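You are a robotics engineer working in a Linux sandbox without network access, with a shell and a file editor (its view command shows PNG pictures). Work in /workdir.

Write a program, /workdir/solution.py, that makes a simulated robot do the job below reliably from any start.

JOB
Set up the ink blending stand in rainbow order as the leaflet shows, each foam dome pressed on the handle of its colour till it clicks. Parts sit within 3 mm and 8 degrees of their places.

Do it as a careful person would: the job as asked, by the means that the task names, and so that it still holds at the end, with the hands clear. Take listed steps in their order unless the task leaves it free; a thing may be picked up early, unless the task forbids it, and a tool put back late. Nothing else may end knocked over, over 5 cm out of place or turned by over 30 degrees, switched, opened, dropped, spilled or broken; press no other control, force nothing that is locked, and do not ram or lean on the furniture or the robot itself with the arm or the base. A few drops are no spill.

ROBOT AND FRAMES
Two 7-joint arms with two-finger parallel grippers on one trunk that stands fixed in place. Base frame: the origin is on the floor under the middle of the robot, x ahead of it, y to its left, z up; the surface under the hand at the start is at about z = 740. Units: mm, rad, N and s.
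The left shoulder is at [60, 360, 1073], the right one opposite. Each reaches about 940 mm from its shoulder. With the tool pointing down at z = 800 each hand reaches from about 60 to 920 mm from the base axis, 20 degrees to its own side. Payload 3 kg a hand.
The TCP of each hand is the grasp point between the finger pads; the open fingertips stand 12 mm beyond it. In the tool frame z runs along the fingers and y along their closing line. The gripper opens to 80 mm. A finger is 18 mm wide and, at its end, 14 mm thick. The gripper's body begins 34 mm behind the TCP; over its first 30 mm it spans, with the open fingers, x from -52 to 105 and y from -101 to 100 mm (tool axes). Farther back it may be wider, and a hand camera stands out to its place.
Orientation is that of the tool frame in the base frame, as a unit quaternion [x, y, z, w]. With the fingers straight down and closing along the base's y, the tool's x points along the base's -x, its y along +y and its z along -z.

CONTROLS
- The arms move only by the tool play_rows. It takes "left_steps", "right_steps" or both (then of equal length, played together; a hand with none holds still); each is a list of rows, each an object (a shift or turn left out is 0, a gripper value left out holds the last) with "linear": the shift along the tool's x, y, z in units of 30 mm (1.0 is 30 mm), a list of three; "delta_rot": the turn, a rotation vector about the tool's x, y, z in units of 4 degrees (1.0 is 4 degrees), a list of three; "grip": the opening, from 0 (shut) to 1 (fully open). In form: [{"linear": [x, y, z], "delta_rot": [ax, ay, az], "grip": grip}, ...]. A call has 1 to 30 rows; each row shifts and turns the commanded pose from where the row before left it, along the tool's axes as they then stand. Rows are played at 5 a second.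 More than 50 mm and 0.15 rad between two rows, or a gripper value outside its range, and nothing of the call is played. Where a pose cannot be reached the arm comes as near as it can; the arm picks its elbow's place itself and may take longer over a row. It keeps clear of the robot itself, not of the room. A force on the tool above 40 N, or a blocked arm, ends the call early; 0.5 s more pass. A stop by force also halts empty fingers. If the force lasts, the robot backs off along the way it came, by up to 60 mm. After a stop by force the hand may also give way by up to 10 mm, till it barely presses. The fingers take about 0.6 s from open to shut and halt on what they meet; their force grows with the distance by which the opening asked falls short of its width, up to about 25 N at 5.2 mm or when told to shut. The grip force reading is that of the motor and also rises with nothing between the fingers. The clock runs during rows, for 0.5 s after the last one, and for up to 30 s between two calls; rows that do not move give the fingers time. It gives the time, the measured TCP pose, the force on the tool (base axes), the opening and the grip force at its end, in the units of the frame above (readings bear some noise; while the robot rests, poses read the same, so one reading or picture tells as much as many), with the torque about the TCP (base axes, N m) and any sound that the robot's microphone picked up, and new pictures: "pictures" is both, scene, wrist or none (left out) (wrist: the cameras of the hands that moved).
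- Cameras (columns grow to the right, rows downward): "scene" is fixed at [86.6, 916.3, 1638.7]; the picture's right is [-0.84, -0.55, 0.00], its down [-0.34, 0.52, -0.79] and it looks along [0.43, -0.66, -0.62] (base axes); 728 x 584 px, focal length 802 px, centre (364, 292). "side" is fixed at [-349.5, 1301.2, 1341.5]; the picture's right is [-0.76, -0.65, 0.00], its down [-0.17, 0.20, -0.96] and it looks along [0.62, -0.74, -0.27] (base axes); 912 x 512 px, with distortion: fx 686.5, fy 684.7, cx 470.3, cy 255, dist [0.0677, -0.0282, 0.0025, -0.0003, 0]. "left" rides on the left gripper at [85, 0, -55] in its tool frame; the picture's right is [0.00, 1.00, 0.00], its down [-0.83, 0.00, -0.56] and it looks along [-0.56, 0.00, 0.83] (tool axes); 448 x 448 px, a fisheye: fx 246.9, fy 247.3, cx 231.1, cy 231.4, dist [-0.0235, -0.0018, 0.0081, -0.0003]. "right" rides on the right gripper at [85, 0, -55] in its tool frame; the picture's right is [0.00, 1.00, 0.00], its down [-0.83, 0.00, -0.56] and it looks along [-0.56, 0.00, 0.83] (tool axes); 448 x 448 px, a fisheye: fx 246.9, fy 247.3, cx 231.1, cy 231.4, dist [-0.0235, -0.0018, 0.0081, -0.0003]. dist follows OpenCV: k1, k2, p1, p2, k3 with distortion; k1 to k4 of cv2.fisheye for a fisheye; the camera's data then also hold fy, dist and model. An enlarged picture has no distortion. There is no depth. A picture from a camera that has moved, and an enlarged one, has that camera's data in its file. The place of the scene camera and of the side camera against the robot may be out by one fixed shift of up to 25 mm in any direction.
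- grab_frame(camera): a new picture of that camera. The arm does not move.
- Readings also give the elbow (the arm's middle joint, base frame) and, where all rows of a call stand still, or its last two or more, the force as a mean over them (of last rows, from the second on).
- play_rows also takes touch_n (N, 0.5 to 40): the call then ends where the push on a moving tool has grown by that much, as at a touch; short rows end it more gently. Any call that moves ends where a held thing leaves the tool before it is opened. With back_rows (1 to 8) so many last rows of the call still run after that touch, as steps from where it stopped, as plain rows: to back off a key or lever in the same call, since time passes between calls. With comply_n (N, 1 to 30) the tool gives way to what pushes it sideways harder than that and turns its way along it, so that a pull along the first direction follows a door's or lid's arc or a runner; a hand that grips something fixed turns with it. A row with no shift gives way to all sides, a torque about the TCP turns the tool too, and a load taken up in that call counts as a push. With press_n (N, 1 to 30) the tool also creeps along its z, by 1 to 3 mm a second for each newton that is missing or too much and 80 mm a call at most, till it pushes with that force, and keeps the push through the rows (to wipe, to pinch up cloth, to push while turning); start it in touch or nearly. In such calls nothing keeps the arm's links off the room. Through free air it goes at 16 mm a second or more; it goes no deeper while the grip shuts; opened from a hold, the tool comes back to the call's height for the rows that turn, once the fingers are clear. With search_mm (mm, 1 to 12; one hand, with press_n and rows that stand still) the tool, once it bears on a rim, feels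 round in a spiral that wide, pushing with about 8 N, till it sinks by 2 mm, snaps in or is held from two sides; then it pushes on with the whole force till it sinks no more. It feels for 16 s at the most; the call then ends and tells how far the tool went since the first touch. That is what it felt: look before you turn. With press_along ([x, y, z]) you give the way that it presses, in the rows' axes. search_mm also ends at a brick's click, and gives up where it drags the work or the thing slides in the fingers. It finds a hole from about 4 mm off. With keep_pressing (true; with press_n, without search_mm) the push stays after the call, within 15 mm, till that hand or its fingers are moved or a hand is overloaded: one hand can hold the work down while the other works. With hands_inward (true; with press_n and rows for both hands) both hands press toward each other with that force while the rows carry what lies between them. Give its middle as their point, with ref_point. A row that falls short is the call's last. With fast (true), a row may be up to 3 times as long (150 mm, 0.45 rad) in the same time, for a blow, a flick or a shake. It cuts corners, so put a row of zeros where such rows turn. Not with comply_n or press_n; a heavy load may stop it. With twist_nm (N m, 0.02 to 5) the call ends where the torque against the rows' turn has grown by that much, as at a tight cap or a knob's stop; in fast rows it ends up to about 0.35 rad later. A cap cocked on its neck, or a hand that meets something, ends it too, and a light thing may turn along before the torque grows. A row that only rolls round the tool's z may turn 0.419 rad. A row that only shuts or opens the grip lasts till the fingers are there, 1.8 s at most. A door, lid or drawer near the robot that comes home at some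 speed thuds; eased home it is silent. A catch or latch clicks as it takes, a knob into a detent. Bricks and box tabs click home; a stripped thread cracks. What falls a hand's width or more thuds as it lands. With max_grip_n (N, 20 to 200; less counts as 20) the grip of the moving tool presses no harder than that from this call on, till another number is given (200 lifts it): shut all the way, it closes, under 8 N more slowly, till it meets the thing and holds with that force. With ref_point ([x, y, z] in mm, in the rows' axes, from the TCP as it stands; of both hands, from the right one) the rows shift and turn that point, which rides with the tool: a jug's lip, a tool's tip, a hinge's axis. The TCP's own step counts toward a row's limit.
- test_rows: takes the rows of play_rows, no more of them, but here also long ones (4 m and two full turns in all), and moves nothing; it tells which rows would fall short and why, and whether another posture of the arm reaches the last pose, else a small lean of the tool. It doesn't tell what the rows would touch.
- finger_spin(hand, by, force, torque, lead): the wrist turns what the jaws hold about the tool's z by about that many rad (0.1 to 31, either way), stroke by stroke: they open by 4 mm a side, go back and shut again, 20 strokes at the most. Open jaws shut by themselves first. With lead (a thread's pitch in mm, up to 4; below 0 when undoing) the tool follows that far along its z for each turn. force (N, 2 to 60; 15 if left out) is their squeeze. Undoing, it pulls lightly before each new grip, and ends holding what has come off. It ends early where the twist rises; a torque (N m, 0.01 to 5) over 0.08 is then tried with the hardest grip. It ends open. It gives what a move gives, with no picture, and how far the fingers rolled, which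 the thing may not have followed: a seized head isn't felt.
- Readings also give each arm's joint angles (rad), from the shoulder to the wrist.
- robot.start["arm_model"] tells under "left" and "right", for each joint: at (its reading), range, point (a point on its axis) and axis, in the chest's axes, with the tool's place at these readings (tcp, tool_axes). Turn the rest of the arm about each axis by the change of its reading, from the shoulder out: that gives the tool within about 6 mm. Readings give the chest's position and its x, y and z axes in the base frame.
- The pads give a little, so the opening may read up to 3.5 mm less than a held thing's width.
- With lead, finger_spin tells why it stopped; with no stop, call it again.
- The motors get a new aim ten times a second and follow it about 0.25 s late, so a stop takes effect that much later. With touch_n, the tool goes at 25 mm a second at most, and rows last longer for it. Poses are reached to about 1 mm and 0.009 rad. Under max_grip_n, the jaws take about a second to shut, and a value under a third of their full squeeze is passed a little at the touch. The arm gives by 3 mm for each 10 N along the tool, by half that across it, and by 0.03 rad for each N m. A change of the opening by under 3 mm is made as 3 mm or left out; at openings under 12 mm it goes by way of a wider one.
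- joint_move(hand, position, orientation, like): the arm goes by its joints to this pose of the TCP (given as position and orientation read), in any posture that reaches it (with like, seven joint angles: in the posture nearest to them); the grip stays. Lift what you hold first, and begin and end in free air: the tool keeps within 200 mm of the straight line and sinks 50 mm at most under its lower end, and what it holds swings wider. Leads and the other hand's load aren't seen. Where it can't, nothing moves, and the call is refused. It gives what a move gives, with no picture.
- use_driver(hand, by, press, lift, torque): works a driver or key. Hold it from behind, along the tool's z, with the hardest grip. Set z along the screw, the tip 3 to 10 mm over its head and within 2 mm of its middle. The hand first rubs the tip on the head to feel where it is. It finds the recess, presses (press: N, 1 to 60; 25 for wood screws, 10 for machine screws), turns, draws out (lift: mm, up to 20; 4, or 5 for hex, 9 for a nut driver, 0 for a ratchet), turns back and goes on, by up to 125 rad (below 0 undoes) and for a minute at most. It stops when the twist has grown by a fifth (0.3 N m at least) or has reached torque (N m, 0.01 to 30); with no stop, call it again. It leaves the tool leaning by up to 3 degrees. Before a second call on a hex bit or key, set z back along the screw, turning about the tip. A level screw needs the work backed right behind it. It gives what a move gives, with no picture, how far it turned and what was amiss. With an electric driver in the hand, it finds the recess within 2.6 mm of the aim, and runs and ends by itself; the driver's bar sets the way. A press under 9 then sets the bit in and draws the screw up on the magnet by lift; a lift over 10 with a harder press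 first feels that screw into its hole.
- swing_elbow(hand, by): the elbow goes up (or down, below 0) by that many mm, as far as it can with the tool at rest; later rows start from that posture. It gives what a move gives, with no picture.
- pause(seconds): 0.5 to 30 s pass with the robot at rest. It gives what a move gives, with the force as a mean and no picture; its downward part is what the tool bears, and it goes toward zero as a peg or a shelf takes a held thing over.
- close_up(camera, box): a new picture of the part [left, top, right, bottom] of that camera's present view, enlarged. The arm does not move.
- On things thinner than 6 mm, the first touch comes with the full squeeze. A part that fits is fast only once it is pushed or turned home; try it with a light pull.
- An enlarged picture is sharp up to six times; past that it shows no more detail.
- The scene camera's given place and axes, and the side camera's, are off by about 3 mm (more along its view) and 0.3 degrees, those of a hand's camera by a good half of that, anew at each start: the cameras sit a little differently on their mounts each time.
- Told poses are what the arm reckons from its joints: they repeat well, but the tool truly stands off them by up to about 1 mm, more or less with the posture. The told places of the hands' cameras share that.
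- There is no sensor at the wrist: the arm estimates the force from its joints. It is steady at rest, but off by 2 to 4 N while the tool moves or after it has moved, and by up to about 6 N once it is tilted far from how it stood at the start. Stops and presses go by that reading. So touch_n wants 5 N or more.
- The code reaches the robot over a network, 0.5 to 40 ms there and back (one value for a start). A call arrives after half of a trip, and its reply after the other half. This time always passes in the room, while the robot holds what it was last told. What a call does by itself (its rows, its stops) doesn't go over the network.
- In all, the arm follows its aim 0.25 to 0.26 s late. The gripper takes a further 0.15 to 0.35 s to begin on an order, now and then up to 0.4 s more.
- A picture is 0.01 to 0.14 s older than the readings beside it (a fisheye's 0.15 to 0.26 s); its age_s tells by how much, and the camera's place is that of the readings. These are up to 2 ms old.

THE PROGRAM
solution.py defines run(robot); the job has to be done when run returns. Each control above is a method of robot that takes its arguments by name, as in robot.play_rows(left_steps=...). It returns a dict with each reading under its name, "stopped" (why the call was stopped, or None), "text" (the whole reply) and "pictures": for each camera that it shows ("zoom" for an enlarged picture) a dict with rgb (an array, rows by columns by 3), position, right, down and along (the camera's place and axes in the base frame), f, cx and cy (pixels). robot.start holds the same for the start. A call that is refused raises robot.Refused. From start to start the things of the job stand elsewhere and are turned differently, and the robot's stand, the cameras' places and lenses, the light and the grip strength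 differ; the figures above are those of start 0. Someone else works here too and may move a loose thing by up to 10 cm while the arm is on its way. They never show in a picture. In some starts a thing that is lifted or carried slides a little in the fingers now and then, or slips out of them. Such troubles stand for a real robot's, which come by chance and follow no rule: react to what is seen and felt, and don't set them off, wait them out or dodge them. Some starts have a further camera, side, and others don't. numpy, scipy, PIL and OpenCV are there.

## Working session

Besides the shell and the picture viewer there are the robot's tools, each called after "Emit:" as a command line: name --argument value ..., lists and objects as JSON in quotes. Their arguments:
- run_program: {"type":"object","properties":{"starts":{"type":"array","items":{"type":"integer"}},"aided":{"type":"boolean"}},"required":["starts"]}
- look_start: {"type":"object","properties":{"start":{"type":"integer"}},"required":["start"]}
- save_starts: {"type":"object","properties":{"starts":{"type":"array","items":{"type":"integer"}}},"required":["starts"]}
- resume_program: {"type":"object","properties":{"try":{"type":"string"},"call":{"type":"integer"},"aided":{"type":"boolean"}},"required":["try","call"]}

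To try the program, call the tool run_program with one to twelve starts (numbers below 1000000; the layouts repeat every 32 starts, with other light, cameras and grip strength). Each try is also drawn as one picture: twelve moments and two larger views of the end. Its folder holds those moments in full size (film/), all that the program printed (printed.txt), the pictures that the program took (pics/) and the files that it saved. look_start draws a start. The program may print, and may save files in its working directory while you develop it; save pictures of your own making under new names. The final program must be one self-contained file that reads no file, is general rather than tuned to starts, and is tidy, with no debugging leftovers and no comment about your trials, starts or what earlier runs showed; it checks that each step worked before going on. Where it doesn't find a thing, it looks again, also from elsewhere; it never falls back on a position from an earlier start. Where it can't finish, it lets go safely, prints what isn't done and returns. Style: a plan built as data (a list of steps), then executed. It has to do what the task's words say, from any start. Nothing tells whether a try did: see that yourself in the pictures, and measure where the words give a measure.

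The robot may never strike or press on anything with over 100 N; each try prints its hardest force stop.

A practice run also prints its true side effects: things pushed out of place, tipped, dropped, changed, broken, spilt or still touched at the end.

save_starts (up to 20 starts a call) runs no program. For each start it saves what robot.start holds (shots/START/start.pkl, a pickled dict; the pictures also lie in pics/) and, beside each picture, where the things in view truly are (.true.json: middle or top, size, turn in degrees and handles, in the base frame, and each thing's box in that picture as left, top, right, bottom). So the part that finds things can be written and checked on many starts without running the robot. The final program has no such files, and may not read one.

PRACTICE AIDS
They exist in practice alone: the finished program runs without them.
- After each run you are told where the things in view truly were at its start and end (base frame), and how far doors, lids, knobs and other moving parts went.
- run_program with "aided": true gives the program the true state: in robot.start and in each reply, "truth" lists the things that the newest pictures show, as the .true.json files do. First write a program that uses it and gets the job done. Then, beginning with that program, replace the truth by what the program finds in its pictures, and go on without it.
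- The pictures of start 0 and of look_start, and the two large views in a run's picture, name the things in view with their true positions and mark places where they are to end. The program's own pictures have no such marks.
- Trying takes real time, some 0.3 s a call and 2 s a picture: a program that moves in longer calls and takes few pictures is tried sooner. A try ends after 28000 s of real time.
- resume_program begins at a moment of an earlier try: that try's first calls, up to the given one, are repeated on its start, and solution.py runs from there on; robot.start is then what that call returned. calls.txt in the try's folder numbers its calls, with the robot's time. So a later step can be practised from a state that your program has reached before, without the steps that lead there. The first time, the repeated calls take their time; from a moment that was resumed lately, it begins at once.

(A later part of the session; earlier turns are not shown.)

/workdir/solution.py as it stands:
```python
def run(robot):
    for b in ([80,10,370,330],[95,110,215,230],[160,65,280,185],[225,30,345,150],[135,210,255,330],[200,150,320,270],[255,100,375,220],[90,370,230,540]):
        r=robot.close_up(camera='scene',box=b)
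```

View /workdir/pics/z.png

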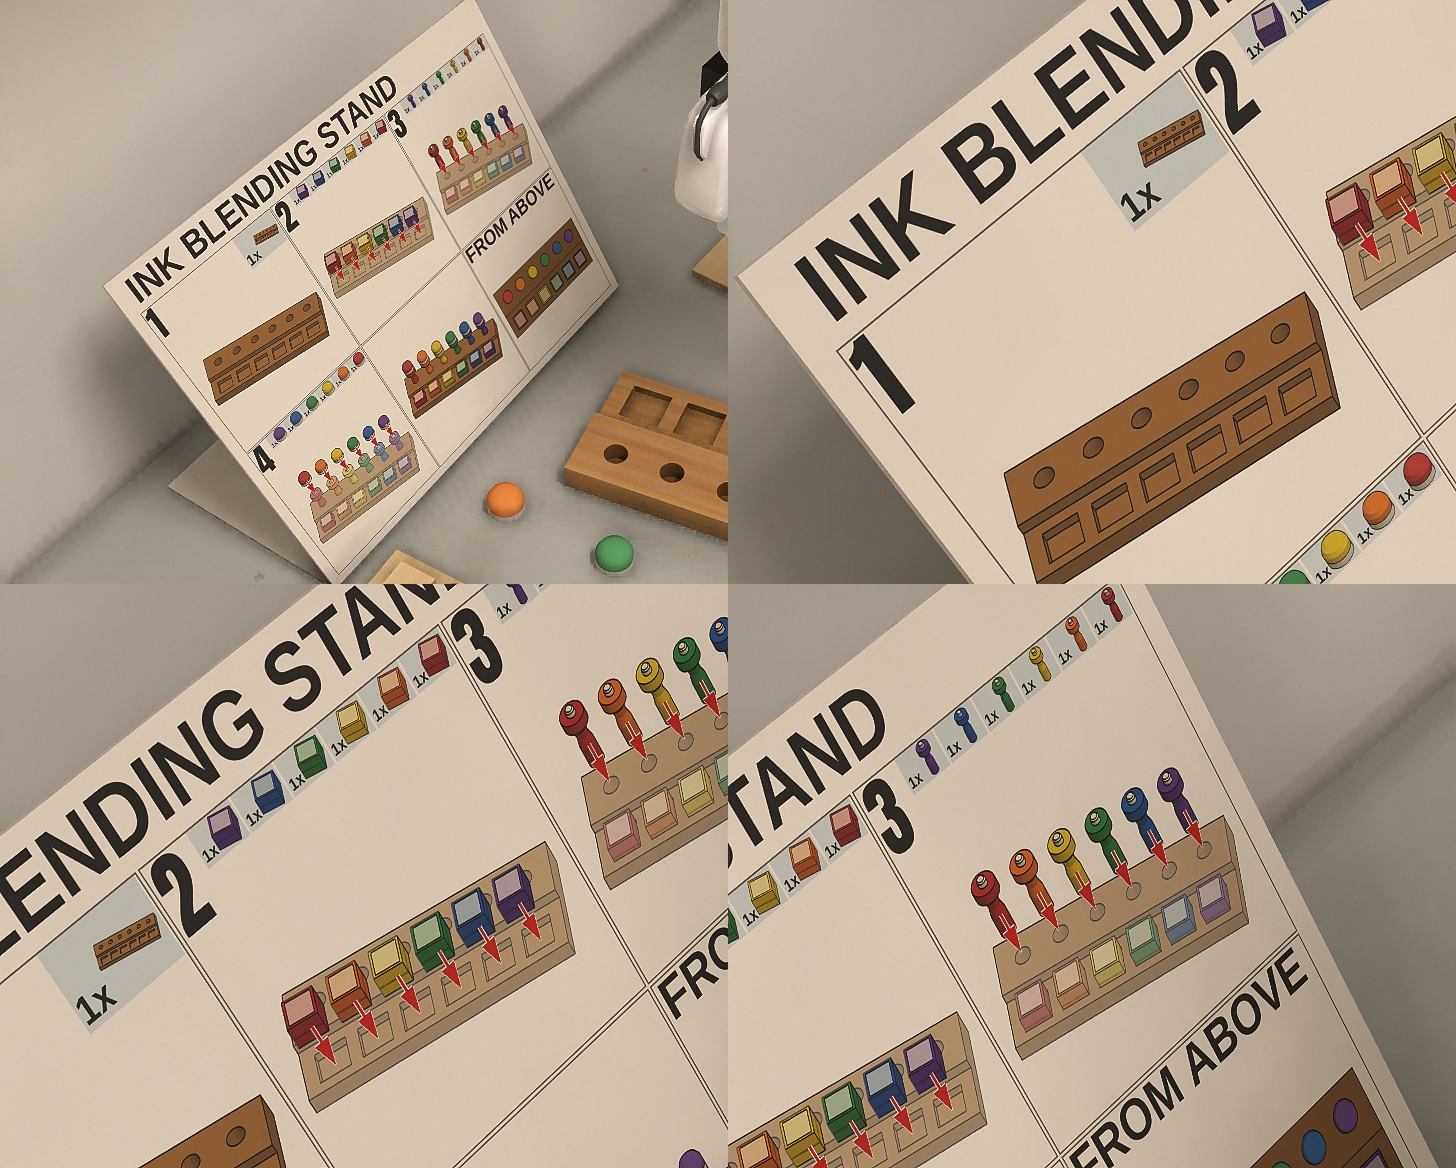

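View /workdir/pics/z2.png

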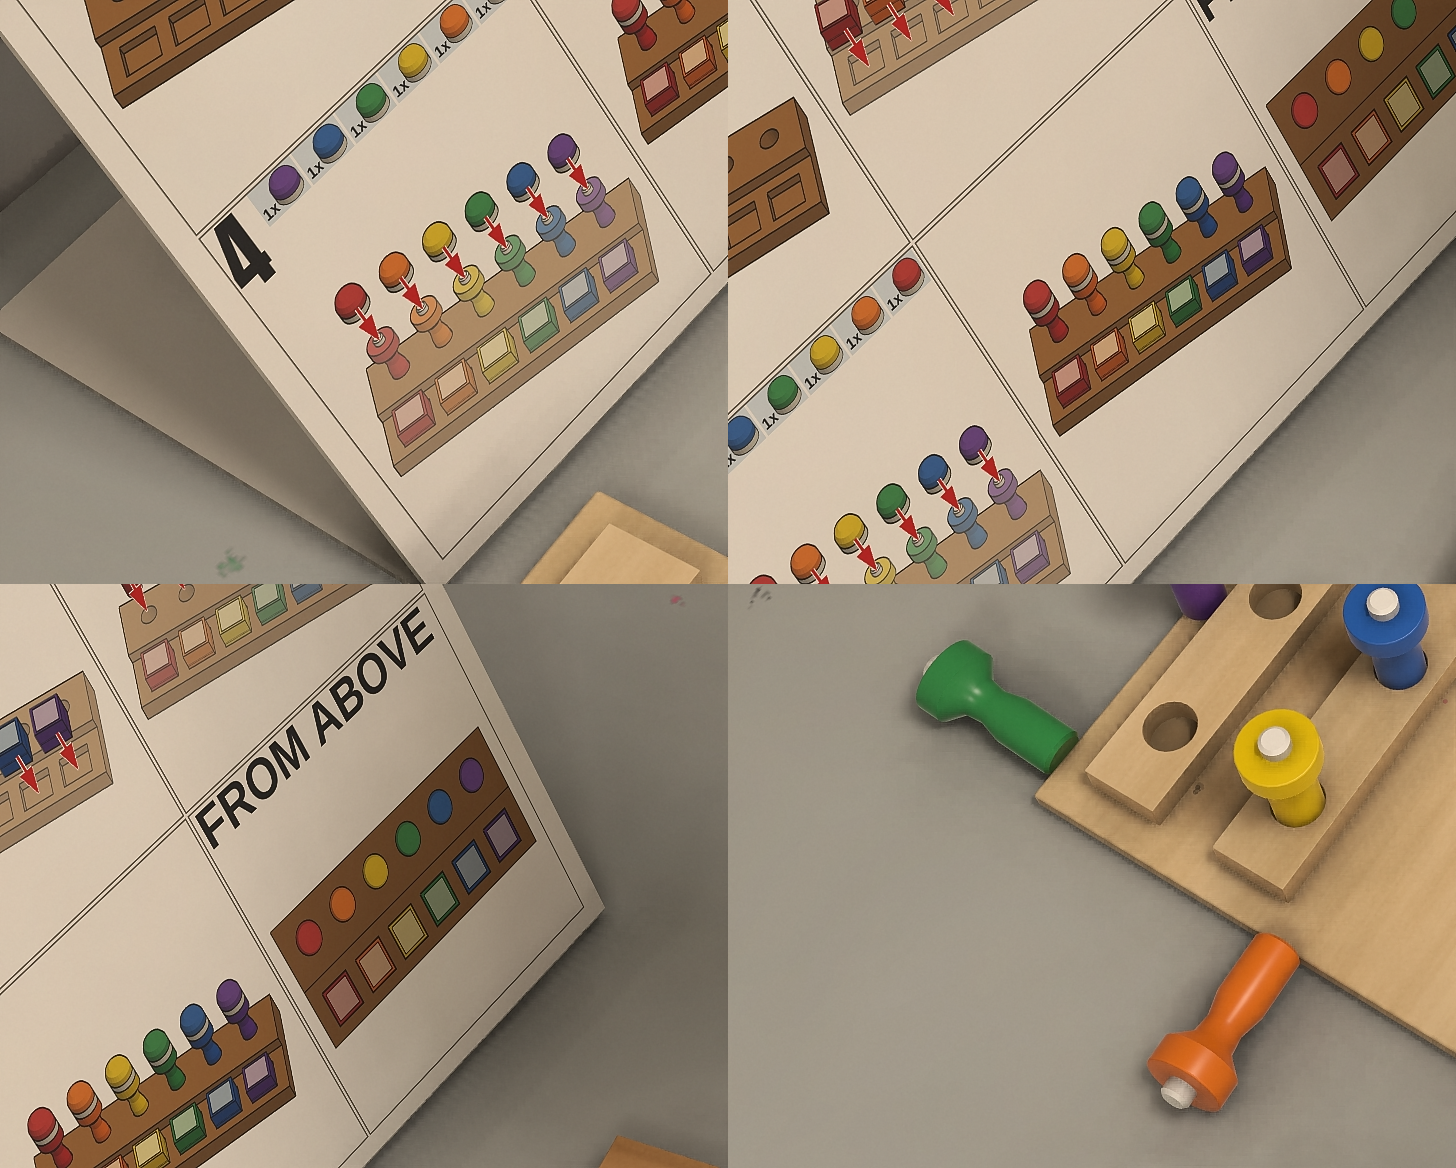

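View /workdir/runs/004_start6/film.png

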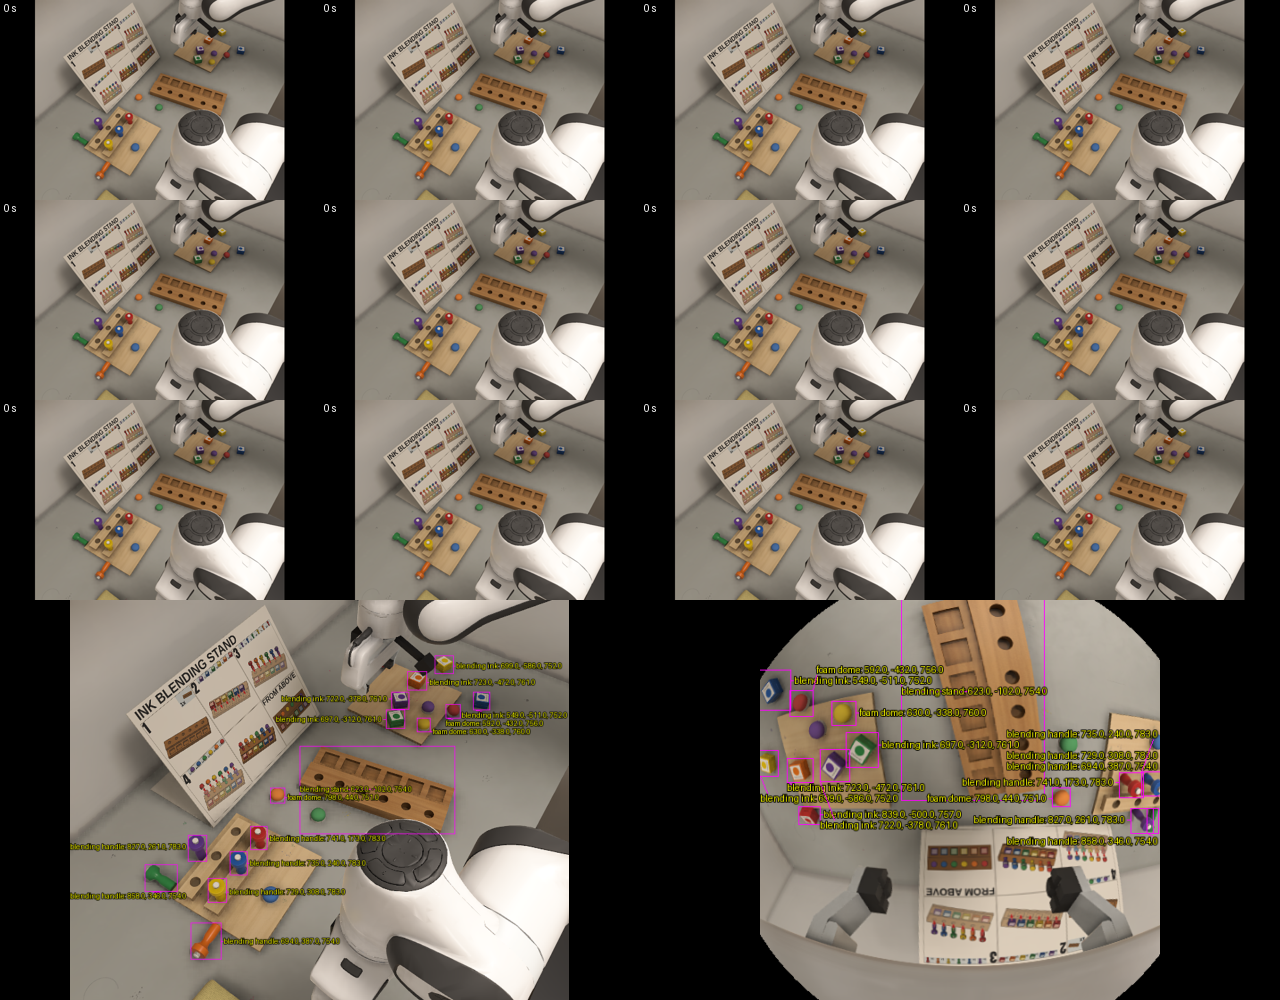

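```bash
mkdir -p /workdir/dev; cd /workdir; cat > dev/probe_base.py <<'E'
import numpy as np, time, pickle
from scipy.spatial.transform import Rotation as Rot
DOWN=np.diag([-1.,1,-1])
def Rz(a): return Rot.from_euler('z',a,degrees=True).as_matrix()
def Ry(a): return Rot.from_euler('y',a,degrees=True).as_matrix()
def Rx(a): return Rot.from_euler('x',a,degrees=True).as_matrix()
class B:
    def __init__(s,robot): s.r=robot; s.last=dict(robot.start)
    def pose(s,h): return np.array(s.last[h+'_position']),Rot.from_quat(s.last[h+'_orientation']).as_matrix()
    def call(s,name,show=False,**k):
        t=time.time()
        r=getattr(s.r,name)(**k)
        s.last.update({a:b for a,b in r.items()})
        if show: print(name,'->',r['text'],'\n')
        return r
    def rows(s,h,p,R,step=40,ang=0.13,grip=None,n=None):
        p0,R0=s.pose(h); p=np.array(p,float)
        rv=Rot.from_matrix(R0.T@R).as_rotvec()
        n=n or max(1,int(np.ceil(max(np.linalg.norm(p-p0)/step,np.linalg.norm(rv)/ang))))
        out=[]
        for i in range(n):
            Ri=R0@Rot.from_rotvec(rv*i/n).as_matrix()
            row={'linear':(Ri.T@(p-p0)/n/30).tolist(),'delta_rot':(np.degrees(rv)/n/4).tolist()}
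            if grip is not None: row['grip']=grip
            out.append(row)
        return out
    def go(s,h,p,R,step=40,grip=None,n=None,show=False,**k):
        rows=s.rows(h,p,R,step=step,grip=grip,n=n)
        for i in range(0,len(rows),30):
            r=s.call('play_rows',show=show,**{h+'_steps':rows[i:i+30]},**k)
        p1,R1=s.pose(h)
        print('go',h,np.round(p,1),'err',np.round(p1-p,1),np.round(np.degrees(Rot.from_matrix(R.T@R1).as_rotvec()),2),'stop',r['stopped'],'t',r['time'],'F',r.get(h+'_wrist_force'),'w',r.get(h+'_width'),r.get(h+'_grasp_force'),'q',r.get(h+'_joint angles'))
        return r
    def grip(s,h,g,show=False,**k):
        r=s.call('play_rows',show=show,**{h+'_steps':[{'grip':g}]},**k)
        print('grip',g,r.get(h+'_width'),r.get(h+'_grasp_force'),r['time'],r.get(h+'_wrist_force'))
        return r
    def zoom(s,c,box): return s.call('close_up',camera=c,box=box)
E
cat dev/probe_base.py > solution.py; cat >> solution.py <<'E'
def run(robot):
    b=B(robot)
    b.go('left',[450,450,1100],DOWN,show=True)
    print([k for k in b.last])
    b.go('right',[571,-97,950],DOWN@Ry(0),pictures='both',show=True)
    b.zoom('right',[110,110,350,350])
    # camera looking straight down over the stand
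    R=Ry(34)@DOWN
    for x in (470,570,670):
        b.go('right',[x-40,-97,930],R,pictures='wrist')
        b.zoom('right',[130,130,330,330])
    b.go('right',[571,-97,880],Rz(90)@DOWN,pictures='both')
    b.zoom('right',[110,110,350,350])
    b.go('right',[571,-97,830],Rz(90)@DOWN,pictures='wrist')
    b.zoom('right',[110,170,350,410])
    b.grip('right',0.45,pictures='wrist',show=True)
    b.zoom('right',[150,250,310,410])
    b.grip('right',0.0,pictures='wrist',show=True)
    b.zoom('right',[180,290,280,390])
    b.grip('right',1.0)
    b.go('right',[571,-97,950],Rz(0)@DOWN)
    b.go('right',[500,-400,1000],Rz(0)@DOWN)
    # show the left hand to the scene camera
    for yaw in (33,-57,123-180-90):
        b.go('left',[500,250,950],Rz(yaw)@DOWN,pictures='scene')
        b.zoom('scene',[230,150,480,400])
        b.zoom('side',[380,100,580,300])
    r=robot.test_rows(left_steps=b.rows('left',[959,272,900],Ry(-50)@DOWN,n=1)); print(r['text'],r.keys())
    r=robot.test_rows(left_steps=b.rows('left',[900,272,830],Ry(-45)@DOWN,n=5)); print(r['text'],r.keys())
    r=robot.test_rows(left_steps=b.rows('left',[900,272,830],DOWN,n=5)); print(r['text'],r)
E
```

```text
(no output)
```

Emit:
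run_program --starts '[0]' --aided true

```text
start 0: the program ran to its end; ended at 30 s after 32 calls; force stops 0; side effects: none; picture: runs/005_start0/film.png
truly, at the start (base frame, mm): blending stand middle [571.0, -97.0, 754.0], turned 179.0 degrees; blending ink middle [870.0, -477.0, 752.0], turned -58.0 degrees; blending handle middle [625.0, 225.0, 783.0], turned -137.0 degrees; blending ink middle [615.0, -428.0, 761.0], turned -30.0 degrees; blending handle middle [777.0, 415.0, 774.0], turned 91.0 degrees; blending ink middle [536.0, -543.0, 752.0], turned -32.0 degrees; blending handle middle [677.0, 288.0, 783.0], turned -90.0 degrees; blending ink middle [696.0, -473.0, 761.0], turned 165.0 degrees; blending handle middle [669.0, 54.0, 774.0], turned -89.0 degrees; blending ink middle [541.0, -213.0, 752.0], turned -135.0 degrees; blending handle middle [677.0, 220.0, 783.0], turned -90.0 degrees; blending ink middle [714.0, -342.0, 761.0], turned 18.0 degrees; blending handle middle [664.0, 360.0, 774.0], turned -112.0 degrees; foam dome middle [525.0, -364.0, 751.0], turned 83.0 degrees; foam dome middle [863.0, 249.0, 751.0], turned 28.0 degrees; foam dome middle [600.0, -332.0, 760.0], turned -90.0 degrees
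truly, at the end (base frame, mm): blending stand middle [571.0, -97.0, 754.0], turned 179.0 degrees; blending ink middle [870.0, -477.0, 752.0], turned -58.0 degrees; blending handle middle [625.0, 225.0, 783.0], turned -137.0 degrees; blending ink middle [615.0, -428.0, 761.0], turned -30.0 degrees; blending handle middle [777.0, 415.0, 774.0], turned 91.0 degrees; blending ink middle [536.0, -543.0, 752.0], turned -32.0 degrees; blending handle middle [677.0, 288.0, 783.0], turned -90.0 degrees; blending ink middle [696.0, -473.0, 761.0], turned 165.0 degrees; blending handle middle [669.0, 54.0, 774.0], turned -89.0 degrees; blending ink middle [541.0, -213.0, 752.0], turned -135.0 degrees; blending handle middle [677.0, 220.0, 783.0], turned -90.0 degrees; blending ink middle [714.0, -342.0, 761.0], turned 18.0 degrees; blending handle middle [664.0, 360.0, 774.0], turned -112.0 degrees; foam dome middle [525.0, -364.0, 751.0], turned 83.0 degrees; foam dome middle [863.0, 249.0, 751.0], turned 28.0 degrees; foam dome middle [600.0, -332.0, 760.0], turned -90.0 degrees
hes the last pose from here)', 'left hand would fall short': 'row 5 (row 5: the arm is stretched; short by 40.0 mm and 0.227 rad; no clear posture reaches the last pose from here)', 'truth': [{'name': 'blending stand', 'centre': [571.0, -97.0, 754.0], 'size': [330.0, 130.0, 28.0], 'yaw': 179.0, 'tilt': 0, 'foot_top_z': [740.0, 768.0]}, {'name': 'blending ink', 'centre': [870.0, -477.0, 752.0], 'size': [36.0, 36.0, 24.0], 'yaw': -58.0, 'tilt': 0, 'foot_top_z': [740.0, 764.0]}, {'name': 'blending handle', 'centre': [625.0, 225.0, 783.0], 'size': [32.0, 32.0, 68.0], 'yaw': -137.0, 'tilt': 0, 'foot_top_z': [749.0, 817.0]}, {'name': 'blending ink', 'centre': [615.0, -428.0, 761.0], 'size': [36.0, 36.0, 24.0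], 'yaw': -30.0, 'tilt': 0, 'foot_top_z': [749.0, 773.0]}, {'name': 'blending handle', 'centre': [777.0, 415.0, 774.0], 'size': [32.0, 32.0, 68.0], 'yaw': 91.0, 'tilt': 0, 'foot_top_z': [740.0, 809.0]}, {'name': 'blending ink', 'centre': [536.0, -543.0, 752.0], 'size': [36.0, 36.0, 24.0], 'yaw': -32.0, 'tilt': 0, 'foot_top_z': [740.0, 764.0]}, {'name': 'blending handle', 'centre': [677.0, 288.0, 783.0], 'size': [32.0, 32.0, 68.0], 'yaw': -90.0, 'tilt': 0, 'foot_top_z': [749.0, 817.0]}, {'name': 'blending ink', 'centre': [696.0, -473.0, 761.0], 'size': [36.0, 36.0, 24.0], 'yaw': 165.0, 'tilt': 0, 'foot_top_z': [749.0, 773.0]}, {'name': 'blending handle', 'centre': [669.0, 54.0, 774.0], 'size': [32.0, 32.0, 68.0], 'yaw': -89.0, 'tilt': 0, 'foot_top_z': [740.0, 809.0]}, {'name': 'blending ink', 'centre': [541.0, -213.0, 752.0], 'size': [36.0, 36.0, 24.0], 'yaw': -135.0, 'tilt': 0, 'foot_top_z': [740.0, 764.0]}, {'name': 'blending handle', 'centre': [677.0, 220.0, 783.0], 'size': [32.0, 32.0, 68.0], 'yaw': -90.0, 'tilt': 0, 'foot_top_z': [749.0, 817.0]}, {'name': 'blending ink', 'centre': [714.0, -342.0, 761.0], 'size': [36.0, 36.0, 24.0], 'yaw': 18.0, 'tilt': 0, 'foot_top_z': [749.0, 773.0]}, {'name': 'blending handle', 'centre': [664.0, 360.0, 774.0], 'size': [32.0, 32.0, 68.0], 'yaw': -112.0, 'tilt': 0, 'foot_top_z': [740.0, 809.0]}, {'name': 'foam dome', 'centre': [525.0, -364.0, 751.0], 'size': [32.0, 32.0, 23.0], 'yaw': 83.0, 'tilt': 0, 'foot_top_z': [740.0, 763.0]}, {'name': 'foam dome', 'centre': [863.0, 249.0, 751.0], 'size': [32.0, 32.0, 23.0], 'yaw': 28.0, 'tilt': 0, 'foot_top_z': [740.0, 763.0]}, {'name': 'foam dome', 'centre': [600.0, -332.0, 760.0], 'size': [32.0, 32.0, 23.0], 'yaw': -90.0, 'tilt': 0, 'foot_top_z': [749.0, 772.0]}], 'pictures': {}}
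```

```bash
cd /workdir; ls runs/*start0/pics | tr '\n' ' '; cat runs/*start0/printed.txt
```

```text
000_left.json 000_left.png 000_right.json 000_right.png 000_scene.json 000_scene.png 000_side.json 000_side.png 002_right.json 002_right.png 002_scene.json 002_scene.png 003_zoom.json 003_zoom.png 004_right.json 004_right.png 005_zoom.json 005_zoom.png 006_right.json 006_right.png 007_zoom.json 007_zoom.png 008_right.json 008_right.png 009_zoom.json 009_zoom.png 010_right.json 010_right.png 010_scene.json 010_scene.png 011_zoom.json 011_zoom.png 012_right.json 012_right.png 013_zoom.json 013_zoom.png 014_right.json 014_right.png 015_zoom.json 015_zoom.png 016_right.json 016_right.png 017_zoom.json 017_zoom.png 023_scene.json 023_scene.png 024_zoom.json 024_zoom.png 025_zoom.json 025_zoom.png 026_scene.json 026_scene.png 027_zoom.json 027_zoom.png 028_zoom.json 028_zoom.png 029_scene.json 029_scene.png 030_zoom.json 030_zoom.png 031_zoom.json 031_zoom.png play_rows -> time: 2.6
left_position: [450.3, 449.8, 1099.9]
left_orientation: [-0.001, 1.0, 0.0, 0.0]
left_wrist_force: [1.9, -0.7, -3.4]
left_torque: [0.12, 0.19, -0.12]
left_width: 80.0
left_grasp_force: 0.1
left_joint angles: [-0.045, -0.482, -0.162, 2.475, -0.082, 1.145, -0.154]
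left_elbow: [-14.9, 370.0, 1391.1]
right_position: [479.3, -74.9, 1013.4]
right_orientation: [-0.001, 1.0, 0.0, 0.0]
right_wrist_force: [0.3, -0.7, -0.7]
right_torque: [0.04, -0.04, -0.07]
right_width: 80.0
right_grasp_force: 0.0
right_joint angles: [0.52, -0.051, 0.077, 2.288, 0.005, 0.906, 0.592]
right_elbow: [114.2, -322.0, 1392.9]
left joints allow a turn about the tool's z of: [4.363, -3.316]
chest position: [-0.0, -0.0, 1073.0]
chest axes: [[1.0, 0.0, 0.0], [0.0, 1.0, 0.0], [0.0, 0.0, 1.0]] 

go left [ 450  450 1100] err [ 0.3 -0.2 -0.1] [ 0.    0.   -0.11] stop None t 2.6 F [1.9, -0.7, -3.4] w 80.0 0.1 q [-0.045, -0.482, -0.162, 2.475, -0.082, 1.145, -0.154]
['stopped', 'text', 'time', 'left_position', 'left_orientation', 'left_wrist_force', 'left_torque', 'left_width', 'left_grasp_force', 'left_joint angles', 'left_elbow', 'right_position', 'right_orientation', 'right_wrist_force', 'right_torque', 'right_width', 'right_grasp_force', 'right_joint angles', 'right_elbow', 'chest position', 'chest axes', 'truth', 'pictures', 'arm_model', "left joints allow a turn about the tool's z of"]
play_rows -> time: 3.7
left_position: [450.9, 449.3, 1100.3]
left_orientation: [-0.001, 1.0, 0.0, 0.001]
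left_wrist_force: [2.7, -2.4, -2.0]
left_torque: [0.4, 0.35, -0.03]
left_width: 80.0
left_grasp_force: 0.1
left_joint angles: [-0.045, -0.478, -0.161, 2.471, -0.082, 1.143, -0.154]
left_elbow: [-13.9, 369.9, 1390.9]
right_position: [571.1, -97.1, 949.9]
right_orientation: [-0.001, 1.0, 0.0, -0.002]
right_wrist_force: [-0.8, 1.1, 1.1]
right_torque: [-0.2, -0.16, 0.04]
right_width: 80.0
right_grasp_force: 0.1
right_joint angles: [0.45, 0.23, 0.026, 2.101, -0.005, 0.813, 0.476]
right_elbow: [196.2, -291.9, 1362.0]
right joints allow a turn about the tool's z of: [1.571, -4.189]
chest position: [-0.4, -0.0, 1073.0]
chest axes: [[1.0, 0.0, 0.0004], [0.0, 1.0, 0.0], [-0.0004, 0.0, 1.0]] 

go right [571 -97 950] err [ 0.1 -0.1 -0.1] [ 0.    0.23 -0.11] stop None t 3.7 F [-0.8, 1.1, 1.1] w 80.0 0.1 q [0.45, 0.23, 0.026, 2.101, -0.005, 0.813, 0.476]
go right [430 -97 930] err [-0.5  0.4 -0.1] [-0.11 -0.28 -0.03] stop None t 5.2 F [0.1, -0.5, 0.7] w 80.0 0.1 q [0.414, 0.216, 0.098, 2.15, 0.267, 1.307, 0.374]
go right [530 -97 930] err [ 0.3 -0.2 -0.6] [0.08 0.3  0.14] stop None t 6.3 F [-1.2, 1.3, -1.8] w 80.0 0.0 q [0.368, 0.466, 0.065, 1.77, 0.209, 1.464, 0.353]
go right [630 -97 930] err [ 0.2 -0.2  1. ] [-0.08 -0.28 -0.14] stop None t 7.5 F [-1.7, -0.8, 0.2] w 80.0 0.1 q [0.332, 0.764, 0.047, 1.264, 0.173, 1.667, 0.34]
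go right [571 -97 880] err [-0.2 -0.6 -0.5] [-0.08  0.24  0.16] stop None t 10.6 F [-0.4, -0.2, -0.1] w 80.0 0.1 q [0.209, 0.368, 0.265, 2.128, -0.159, 0.667, -0.983]
go right [571 -97 830] err [-0.8  1.  -0.4] [ 0.08  0.08 -0.  ] stop None t 11.7 F [-1.7, 0.3, 0.5] w 80.0 0.0 q [0.232, 0.473, 0.237, 2.124, -0.206, 0.564, -0.951]
play_rows -> time: 13.0
left_position: [451.2, 449.5, 1100.2]
left_orientation: [-0.001, 1.0, 0.0, 0.0]
left_wrist_force: [2.6, -1.6, -2.5]
left_mean force: [2.51, -1.65, -2.27]
left_torque: [0.21, 0.31, -0.01]
left_width: 80.0
left_grasp_force: 0.1
left_joint angles: [-0.045, -0.478, -0.161, 2.471, -0.082, 1.145, -0.154]
left_elbow: [-13.9, 369.9, 1390.9]
right_position: [570.3, -96.2, 829.8]
right_orientation: [-0.707, 0.708, -0.001, 0.0]
right_wrist_force: [-1.6, 0.2, 0.5]
right_mean force: [-1.54, 0.28, 0.51]
right_torque: [0.02, -0.28, 0.11]
right_width: 35.8
right_grasp_force: 0.1
right_joint angles: [0.23, 0.473, 0.237, 2.126, -0.206, 0.564, -0.951]
right_elbow: [265.1, -292.1, 1318.0]
right joints allow a turn about the tool's z of: [3.84, -3.142]
chest position: [-0.0, -0.0, 1073.0]
chest axes: [[1.0, 0.0, 0.0], [0.0, 1.0, 0.0], [0.0, 0.0, 1.0]] 

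grip 0.45 35.8 0.1 13.0 [-1.6, 0.2, 0.5]
play_rows -> time: 14.4
left_position: [451.2, 449.5, 1100.2]
left_orientation: [-0.001, 1.0, 0.0, 0.0]
left_wrist_force: [2.5, -1.6, -2.2]
left_mean force: [2.5, -1.64, -2.26]
left_torque: [0.21, 0.31, -0.02]
left_width: 80.0
left_grasp_force: 0.0
left_joint angles: [-0.045, -0.478, -0.161, 2.471, -0.082, 1.145, -0.154]
left_elbow: [-13.9, 369.9, 1390.9]
right_position: [570.3, -96.2, 829.8]
right_orientation: [-0.707, 0.708, -0.001, 0.0]
right_wrist_force: [-1.5, 0.3, 0.5]
right_mean force: [-1.54, 0.27, 0.5]
right_torque: [0.03, -0.27, 0.11]
right_width: 0.0
right_grasp_force: 19.3
right_joint angles: [0.23, 0.473, 0.237, 2.126, -0.206, 0.564, -0.951]
right_elbow: [265.1, -292.1, 1318.0]
right joints allow a turn about the tool's z of: [3.84, -3.142]
chest position: [-0.0, -0.0, 1073.0]
chest axes: [[1.0, 0.0, 0.0], [0.0, 1.0, 0.0], [0.0, 0.0, 1.0]] 

grip 0.0 0.0 19.3 14.4 [-1.5, 0.3, 0.5]
grip 1.0 80.0 0.0 15.9 [-1.6, 0.3, 0.5]
go right [571 -97 950] err [ 1.  -0.8  0.2] [-0.11  0.    0.11] stop None t 19.0 F [0.5, 1.1, 1.7] w 80.0 0.0 q [0.429, 0.229, 0.045, 2.103, -0.012, 0.808, 0.483]
go right [ 500 -400 1000] err [ 0.9 -0.7 -0.6] [-0.34  0.   -0.23] stop None t 21.1 F [0.4, 1.0, -0.3] w 80.0 0.3 q [0.183, -0.225, -0.276, 2.513, -0.073, 0.846, -0.04]
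go left [500 250 950] err [-1.7  1.2  0.8] [ 0.03 -0.11  0.01] stop None t 24.0 F [1.9, -1.8, -2.1] w 80.0 0.2 q [0.052, -0.101, 0.192, 2.534, 0.03, 0.705, 0.798]
go left [500 250 950] err [ 0.3  0.  -0.3] [ 0.26 -0.01  0.23] stop None t 27.2 F [1.1, -2.9, -2.6] w 80.0 0.1 q [0.14, -0.089, 0.105, 2.522, 0.021, 0.71, -0.77]
go left [500 250 950] err [-0.3 -0.4 -0.3] [0.19 0.17 0.01] stop None t 30.3 F [2.7, -0.5, -0.9] w 80.0 0.1 q [0.22, -0.091, 0.028, 2.527, -0.003, 0.707, -2.316]
every row is in reach dict_keys(['stopped', 'text', 'every row is in reach', 'truth', 'pictures'])
every row is in reach dict_keys(['stopped', 'text', 'every row is in reach', 'truth', 'pictures'])
left hand would fall short: row 5 (row 5: the arm is stretched; short by 40.0 mm and 0.227 rad; no clear posture reaches the last pose from here) {'stopped': None, 'text': 'left hand would fall short: row 5 (row 5: the arm is stretched; short by 40.0 mm and 0.227 rad; no clear posture reaches the last pose from here)', 'left hand would fall short': 'row 5 (row 5: the arm is stretched; short by 40.0 mm and 0.227 rad; no clear posture reaches the last pose from here)', 'truth': [{'name': 'blending stand', 'centre': [571.0, -97.0, 754.0], 'size': [330.0, 130.0, 28.0], 'yaw': 179.0, 'tilt': 0, 'foot_top_z': [740.0, 768.0]}, {'name': 'blending ink', 'centre': [870.0, -477.0, 752.0], 'size': [36.0, 36.0, 24.0], 'yaw': -58.0, 'tilt': 0, 'foot_top_z': [740.0, 764.0]}, {'name': 'blending handle', 'centre': [625.0, 225.0, 783.0], 'size': [32.0, 32.0, 68.0], 'yaw': -137.0, 'tilt': 0, 'foot_top_z': [749.0, 817.0]}, {'name': 'blending ink', 'centre': [615.0, -428.0, 761.0], 'size': [36.0, 36.0, 24.0], 'yaw': -30.0, 'tilt': 0, 'foot_top_z': [749.0, 773.0]}, {'name': 'blending handle', 'centre': [777.0, 415.0, 774.0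], 'size': [32.0, 32.0, 68.0], 'yaw': 91.0, 'tilt': 0, 'foot_top_z': [740.0, 809.0]}, {'name': 'blending ink', 'centre': [536.0, -543.0, 752.0], 'size': [36.0, 36.0, 24.0], 'yaw': -32.0, 'tilt': 0, 'foot_top_z': [740.0, 764.0]}, {'name': 'blending handle', 'centre': [677.0, 288.0, 783.0], 'size': [32.0, 32.0, 68.0], 'yaw': -90.0, 'tilt': 0, 'foot_top_z': [749.0, 817.0]}, {'name': 'blending ink', 'centre': [696.0, -473.0, 761.0], 'size': [36.0, 36.0, 24.0], 'yaw': 165.0, 'tilt': 0, 'foot_top_z': [749.0, 773.0]}, {'name': 'blending handle', 'centre': [669.0, 54.0, 774.0], 'size': [32.0, 32.0, 68.0], 'yaw': -89.0, 'tilt': 0, 'foot_top_z': [740.0, 809.0]}, {'name': 'blending ink', 'centre': [541.0, -213.0, 752.0], 'size': [36.0, 36.0, 24.0], 'yaw': -135.0, 'tilt': 0, 'foot_top_z': [740.0, 764.0]}, {'name': 'blending handle', 'centre': [677.0, 220.0, 783.0], 'size': [32.0, 32.0, 68.0], 'yaw': -90.0, 'tilt': 0, 'foot_top_z': [749.0, 817.0]}, {'name': 'blending ink', 'centre': [714.0, -342.0, 761.0], 'size': [36.0, 36.0, 24.0], 'yaw': 18.0, 'tilt': 0, 'foot_top_z': [749.0, 773.0]}, {'name': 'blending handle', 'centre': [664.0, 360.0, 774.0], 'size': [32.0, 32.0, 68.0], 'yaw': -112.0, 'tilt': 0, 'foot_top_z': [740.0, 809.0]}, {'name': 'foam dome', 'centre': [525.0, -364.0, 751.0], 'size': [32.0, 32.0, 23.0], 'yaw': 83.0, 'tilt': 0, 'foot_top_z': [740.0, 763.0]}, {'name': 'foam dome', 'centre': [863.0, 249.0, 751.0], 'size': [32.0, 32.0, 23.0], 'yaw': 28.0, 'tilt': 0, 'foot_top_z': [740.0, 763.0]}, {'name': 'foam dome', 'centre': [600.0, -332.0, 760.0], 'size': [32.0, 32.0, 23.0], 'yaw': -90.0, 'tilt': 0, 'foot_top_z': [749.0, 772.0]}], 'pictures': {}}
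```

```bash
cd /workdir; cat > dev/mont.py <<'E'
import sys,cv2,numpy as np,os,glob
def mont(files,out,cols=4,size=None):
    ims=[]
    for f in files:
        im=cv2.imread(f) if isinstance(f,str) else f
        if size: 
            s=size/max(im.shape[:2]); im=cv2.resize(im,None,fx=s,fy=s,interpolation=cv2.INTER_AREA if s<1 else cv2.INTER_CUBIC)
        im=im.copy()
        if isinstance(f,str): cv2.putText(im,os.path.basename(f)[:-4],(4,14),0,.45,(0,0,255),1)
        ims.append(im)
    H=max(i.shape[0] for i in ims);W=max(i.shape[1] for i in ims)
    rows=(len(ims)+cols-1)//cols
    M=np.zeros((H*rows,W*min(cols,len(ims)),3),np.uint8)
    for k,i in enumerate(ims): M[k//cols*H:k//cols*H+i.shape[0],k%cols*W:k%cols*W+i.shape[1]]=i
    cv2.imwrite(out,M)
if __name__=='__main__':
    # mont.py run cols size names...
    d=glob.glob('/workdir/runs/%s*'%sys.argv[1])[0]
    fs=[]
    for n in sys.argv[4:]: fs+=sorted(glob.glob(d+'/pics/%s*.png'%n))+sorted(glob.glob(d+'/%s*.png'%n))
    mont(fs,'/workdir/pics/z.png',int(sys.argv[2]),int(sys.argv[3]) or None)
E
python3 dev/mont.py 005 4 0 002_r 003 004 005 007 009 010_r 011 012 013 014 015 016 017
```

```text
(no output)
```

View /workdir/pics/z.png

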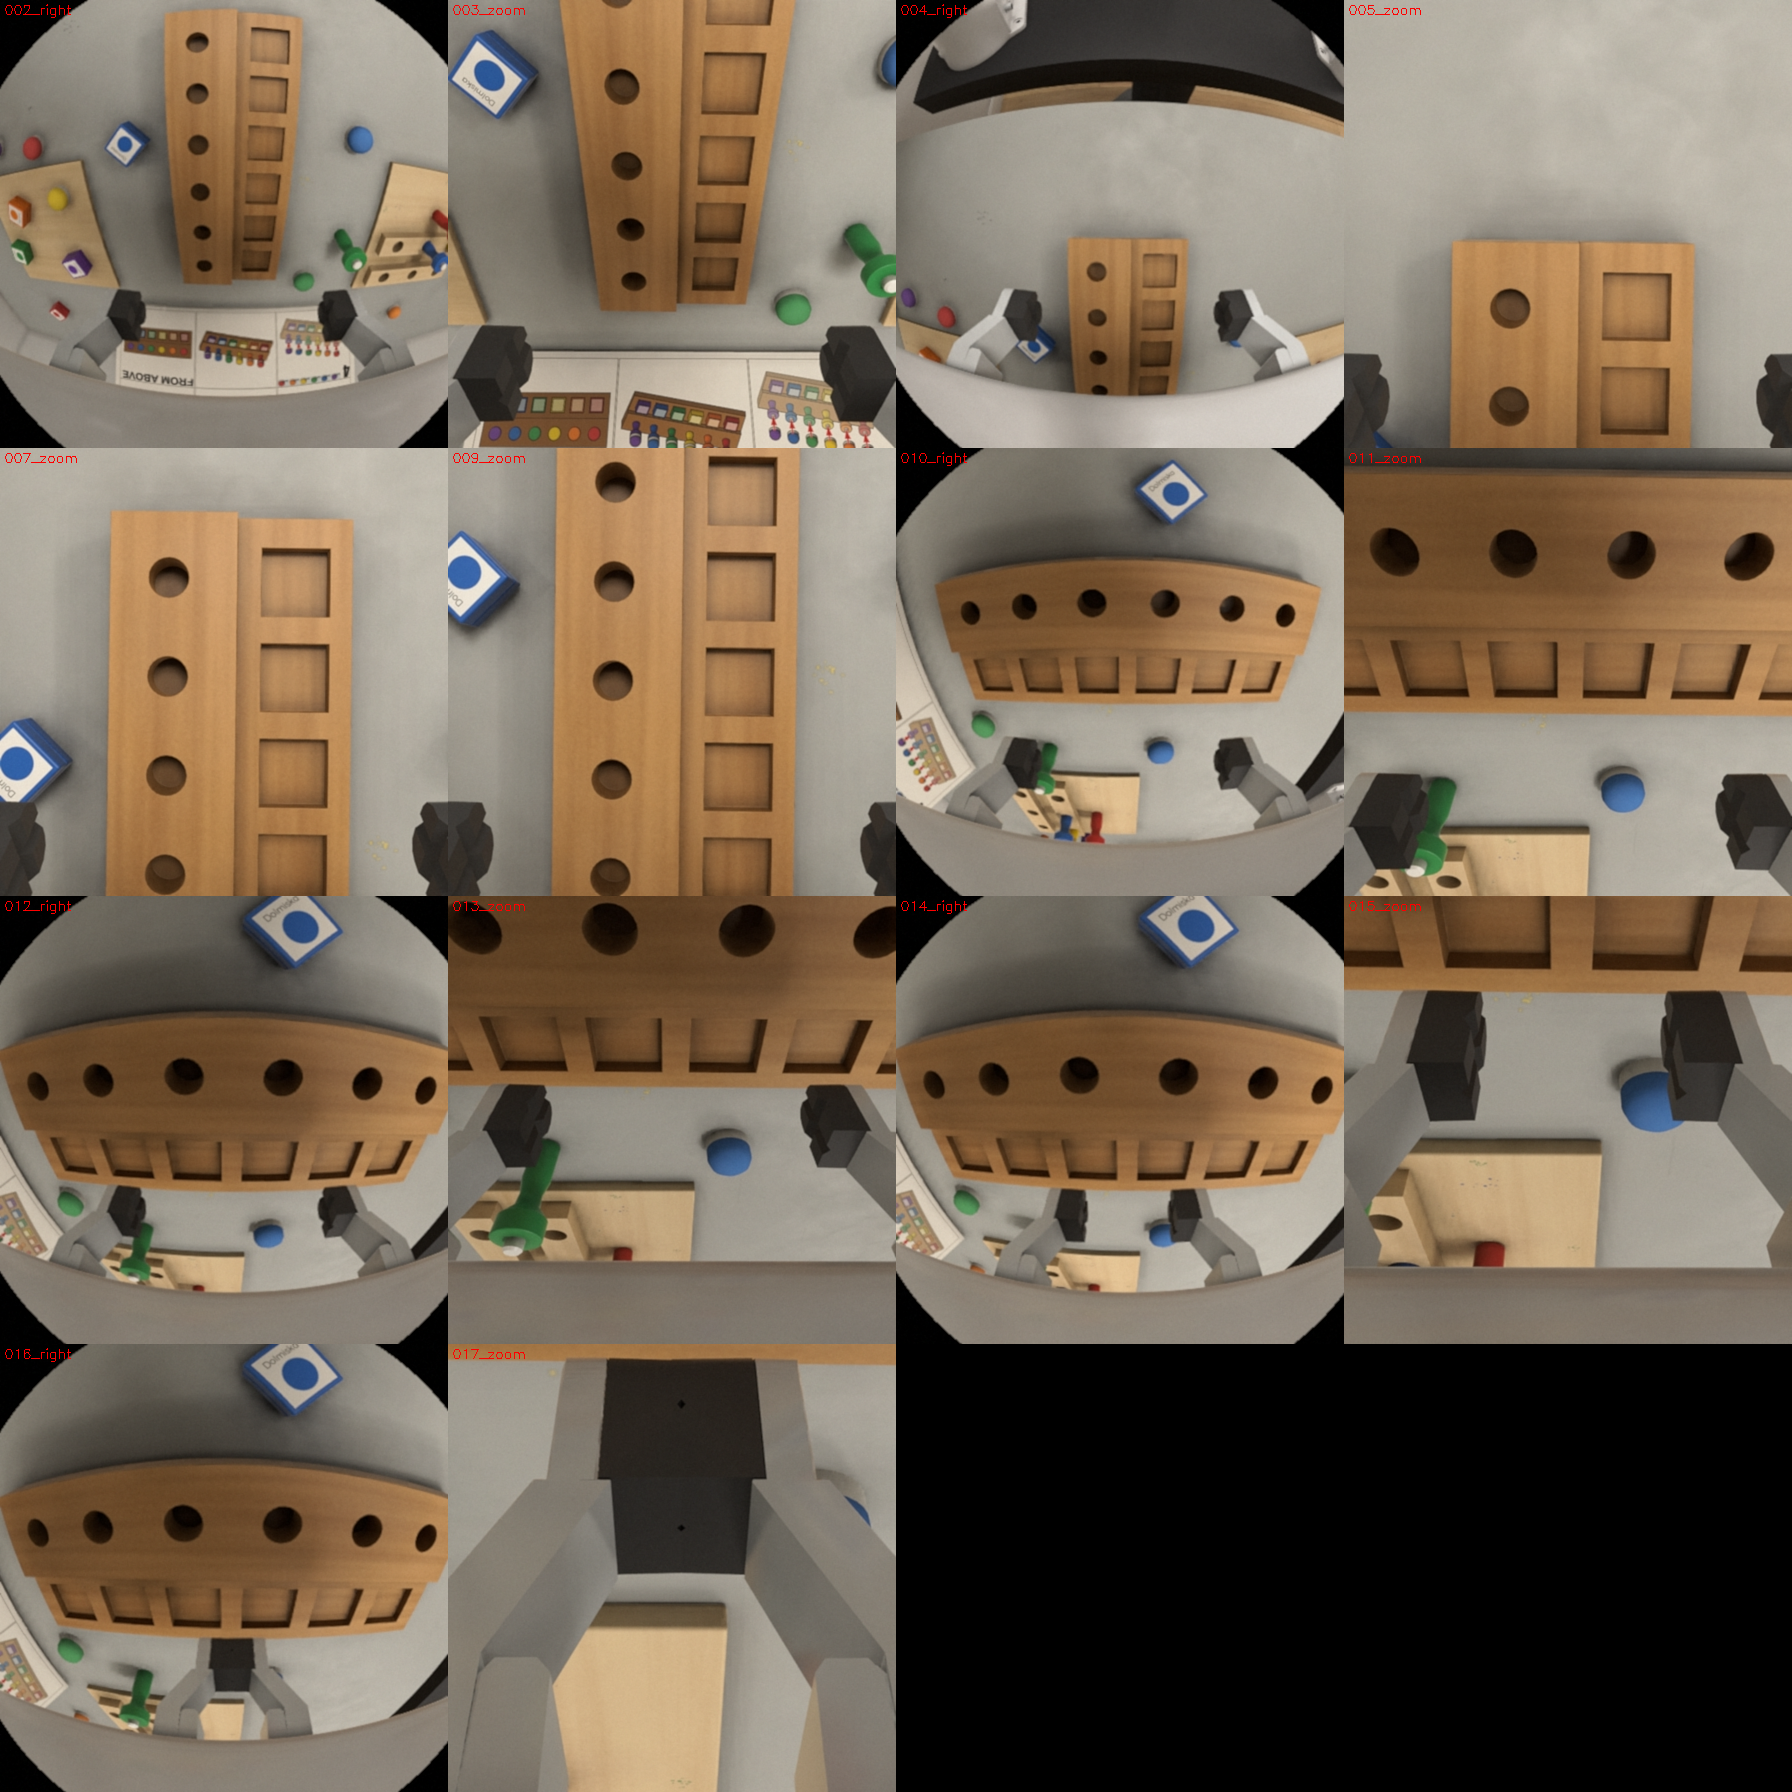

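```bash
cd /workdir; python3 dev/mont.py 005 3 0 024 027 030 025 028 031; python3 - <<'E'
import cv2,numpy as np
ims=[]
for f,b in (('015',(20,80,200,260)),('015',(270,80,448,260)),('007',(340,320,448,448)),('011',(340,310,448,440))):
    im=cv2.imread(f'/workdir/runs/005_start0/pics/{f}_zoom.png')[b[1]:b[3],b[0]:b[2]]
    im=(255*(im/255.)**0.5).astype(np.uint8)
    ims.append(cv2.resize(im,(500,500),interpolation=cv2.INTER_CUBIC))
cv2.imwrite('/workdir/pics/z2.png',np.hstack(ims))
E
```

```text
(no output)
```

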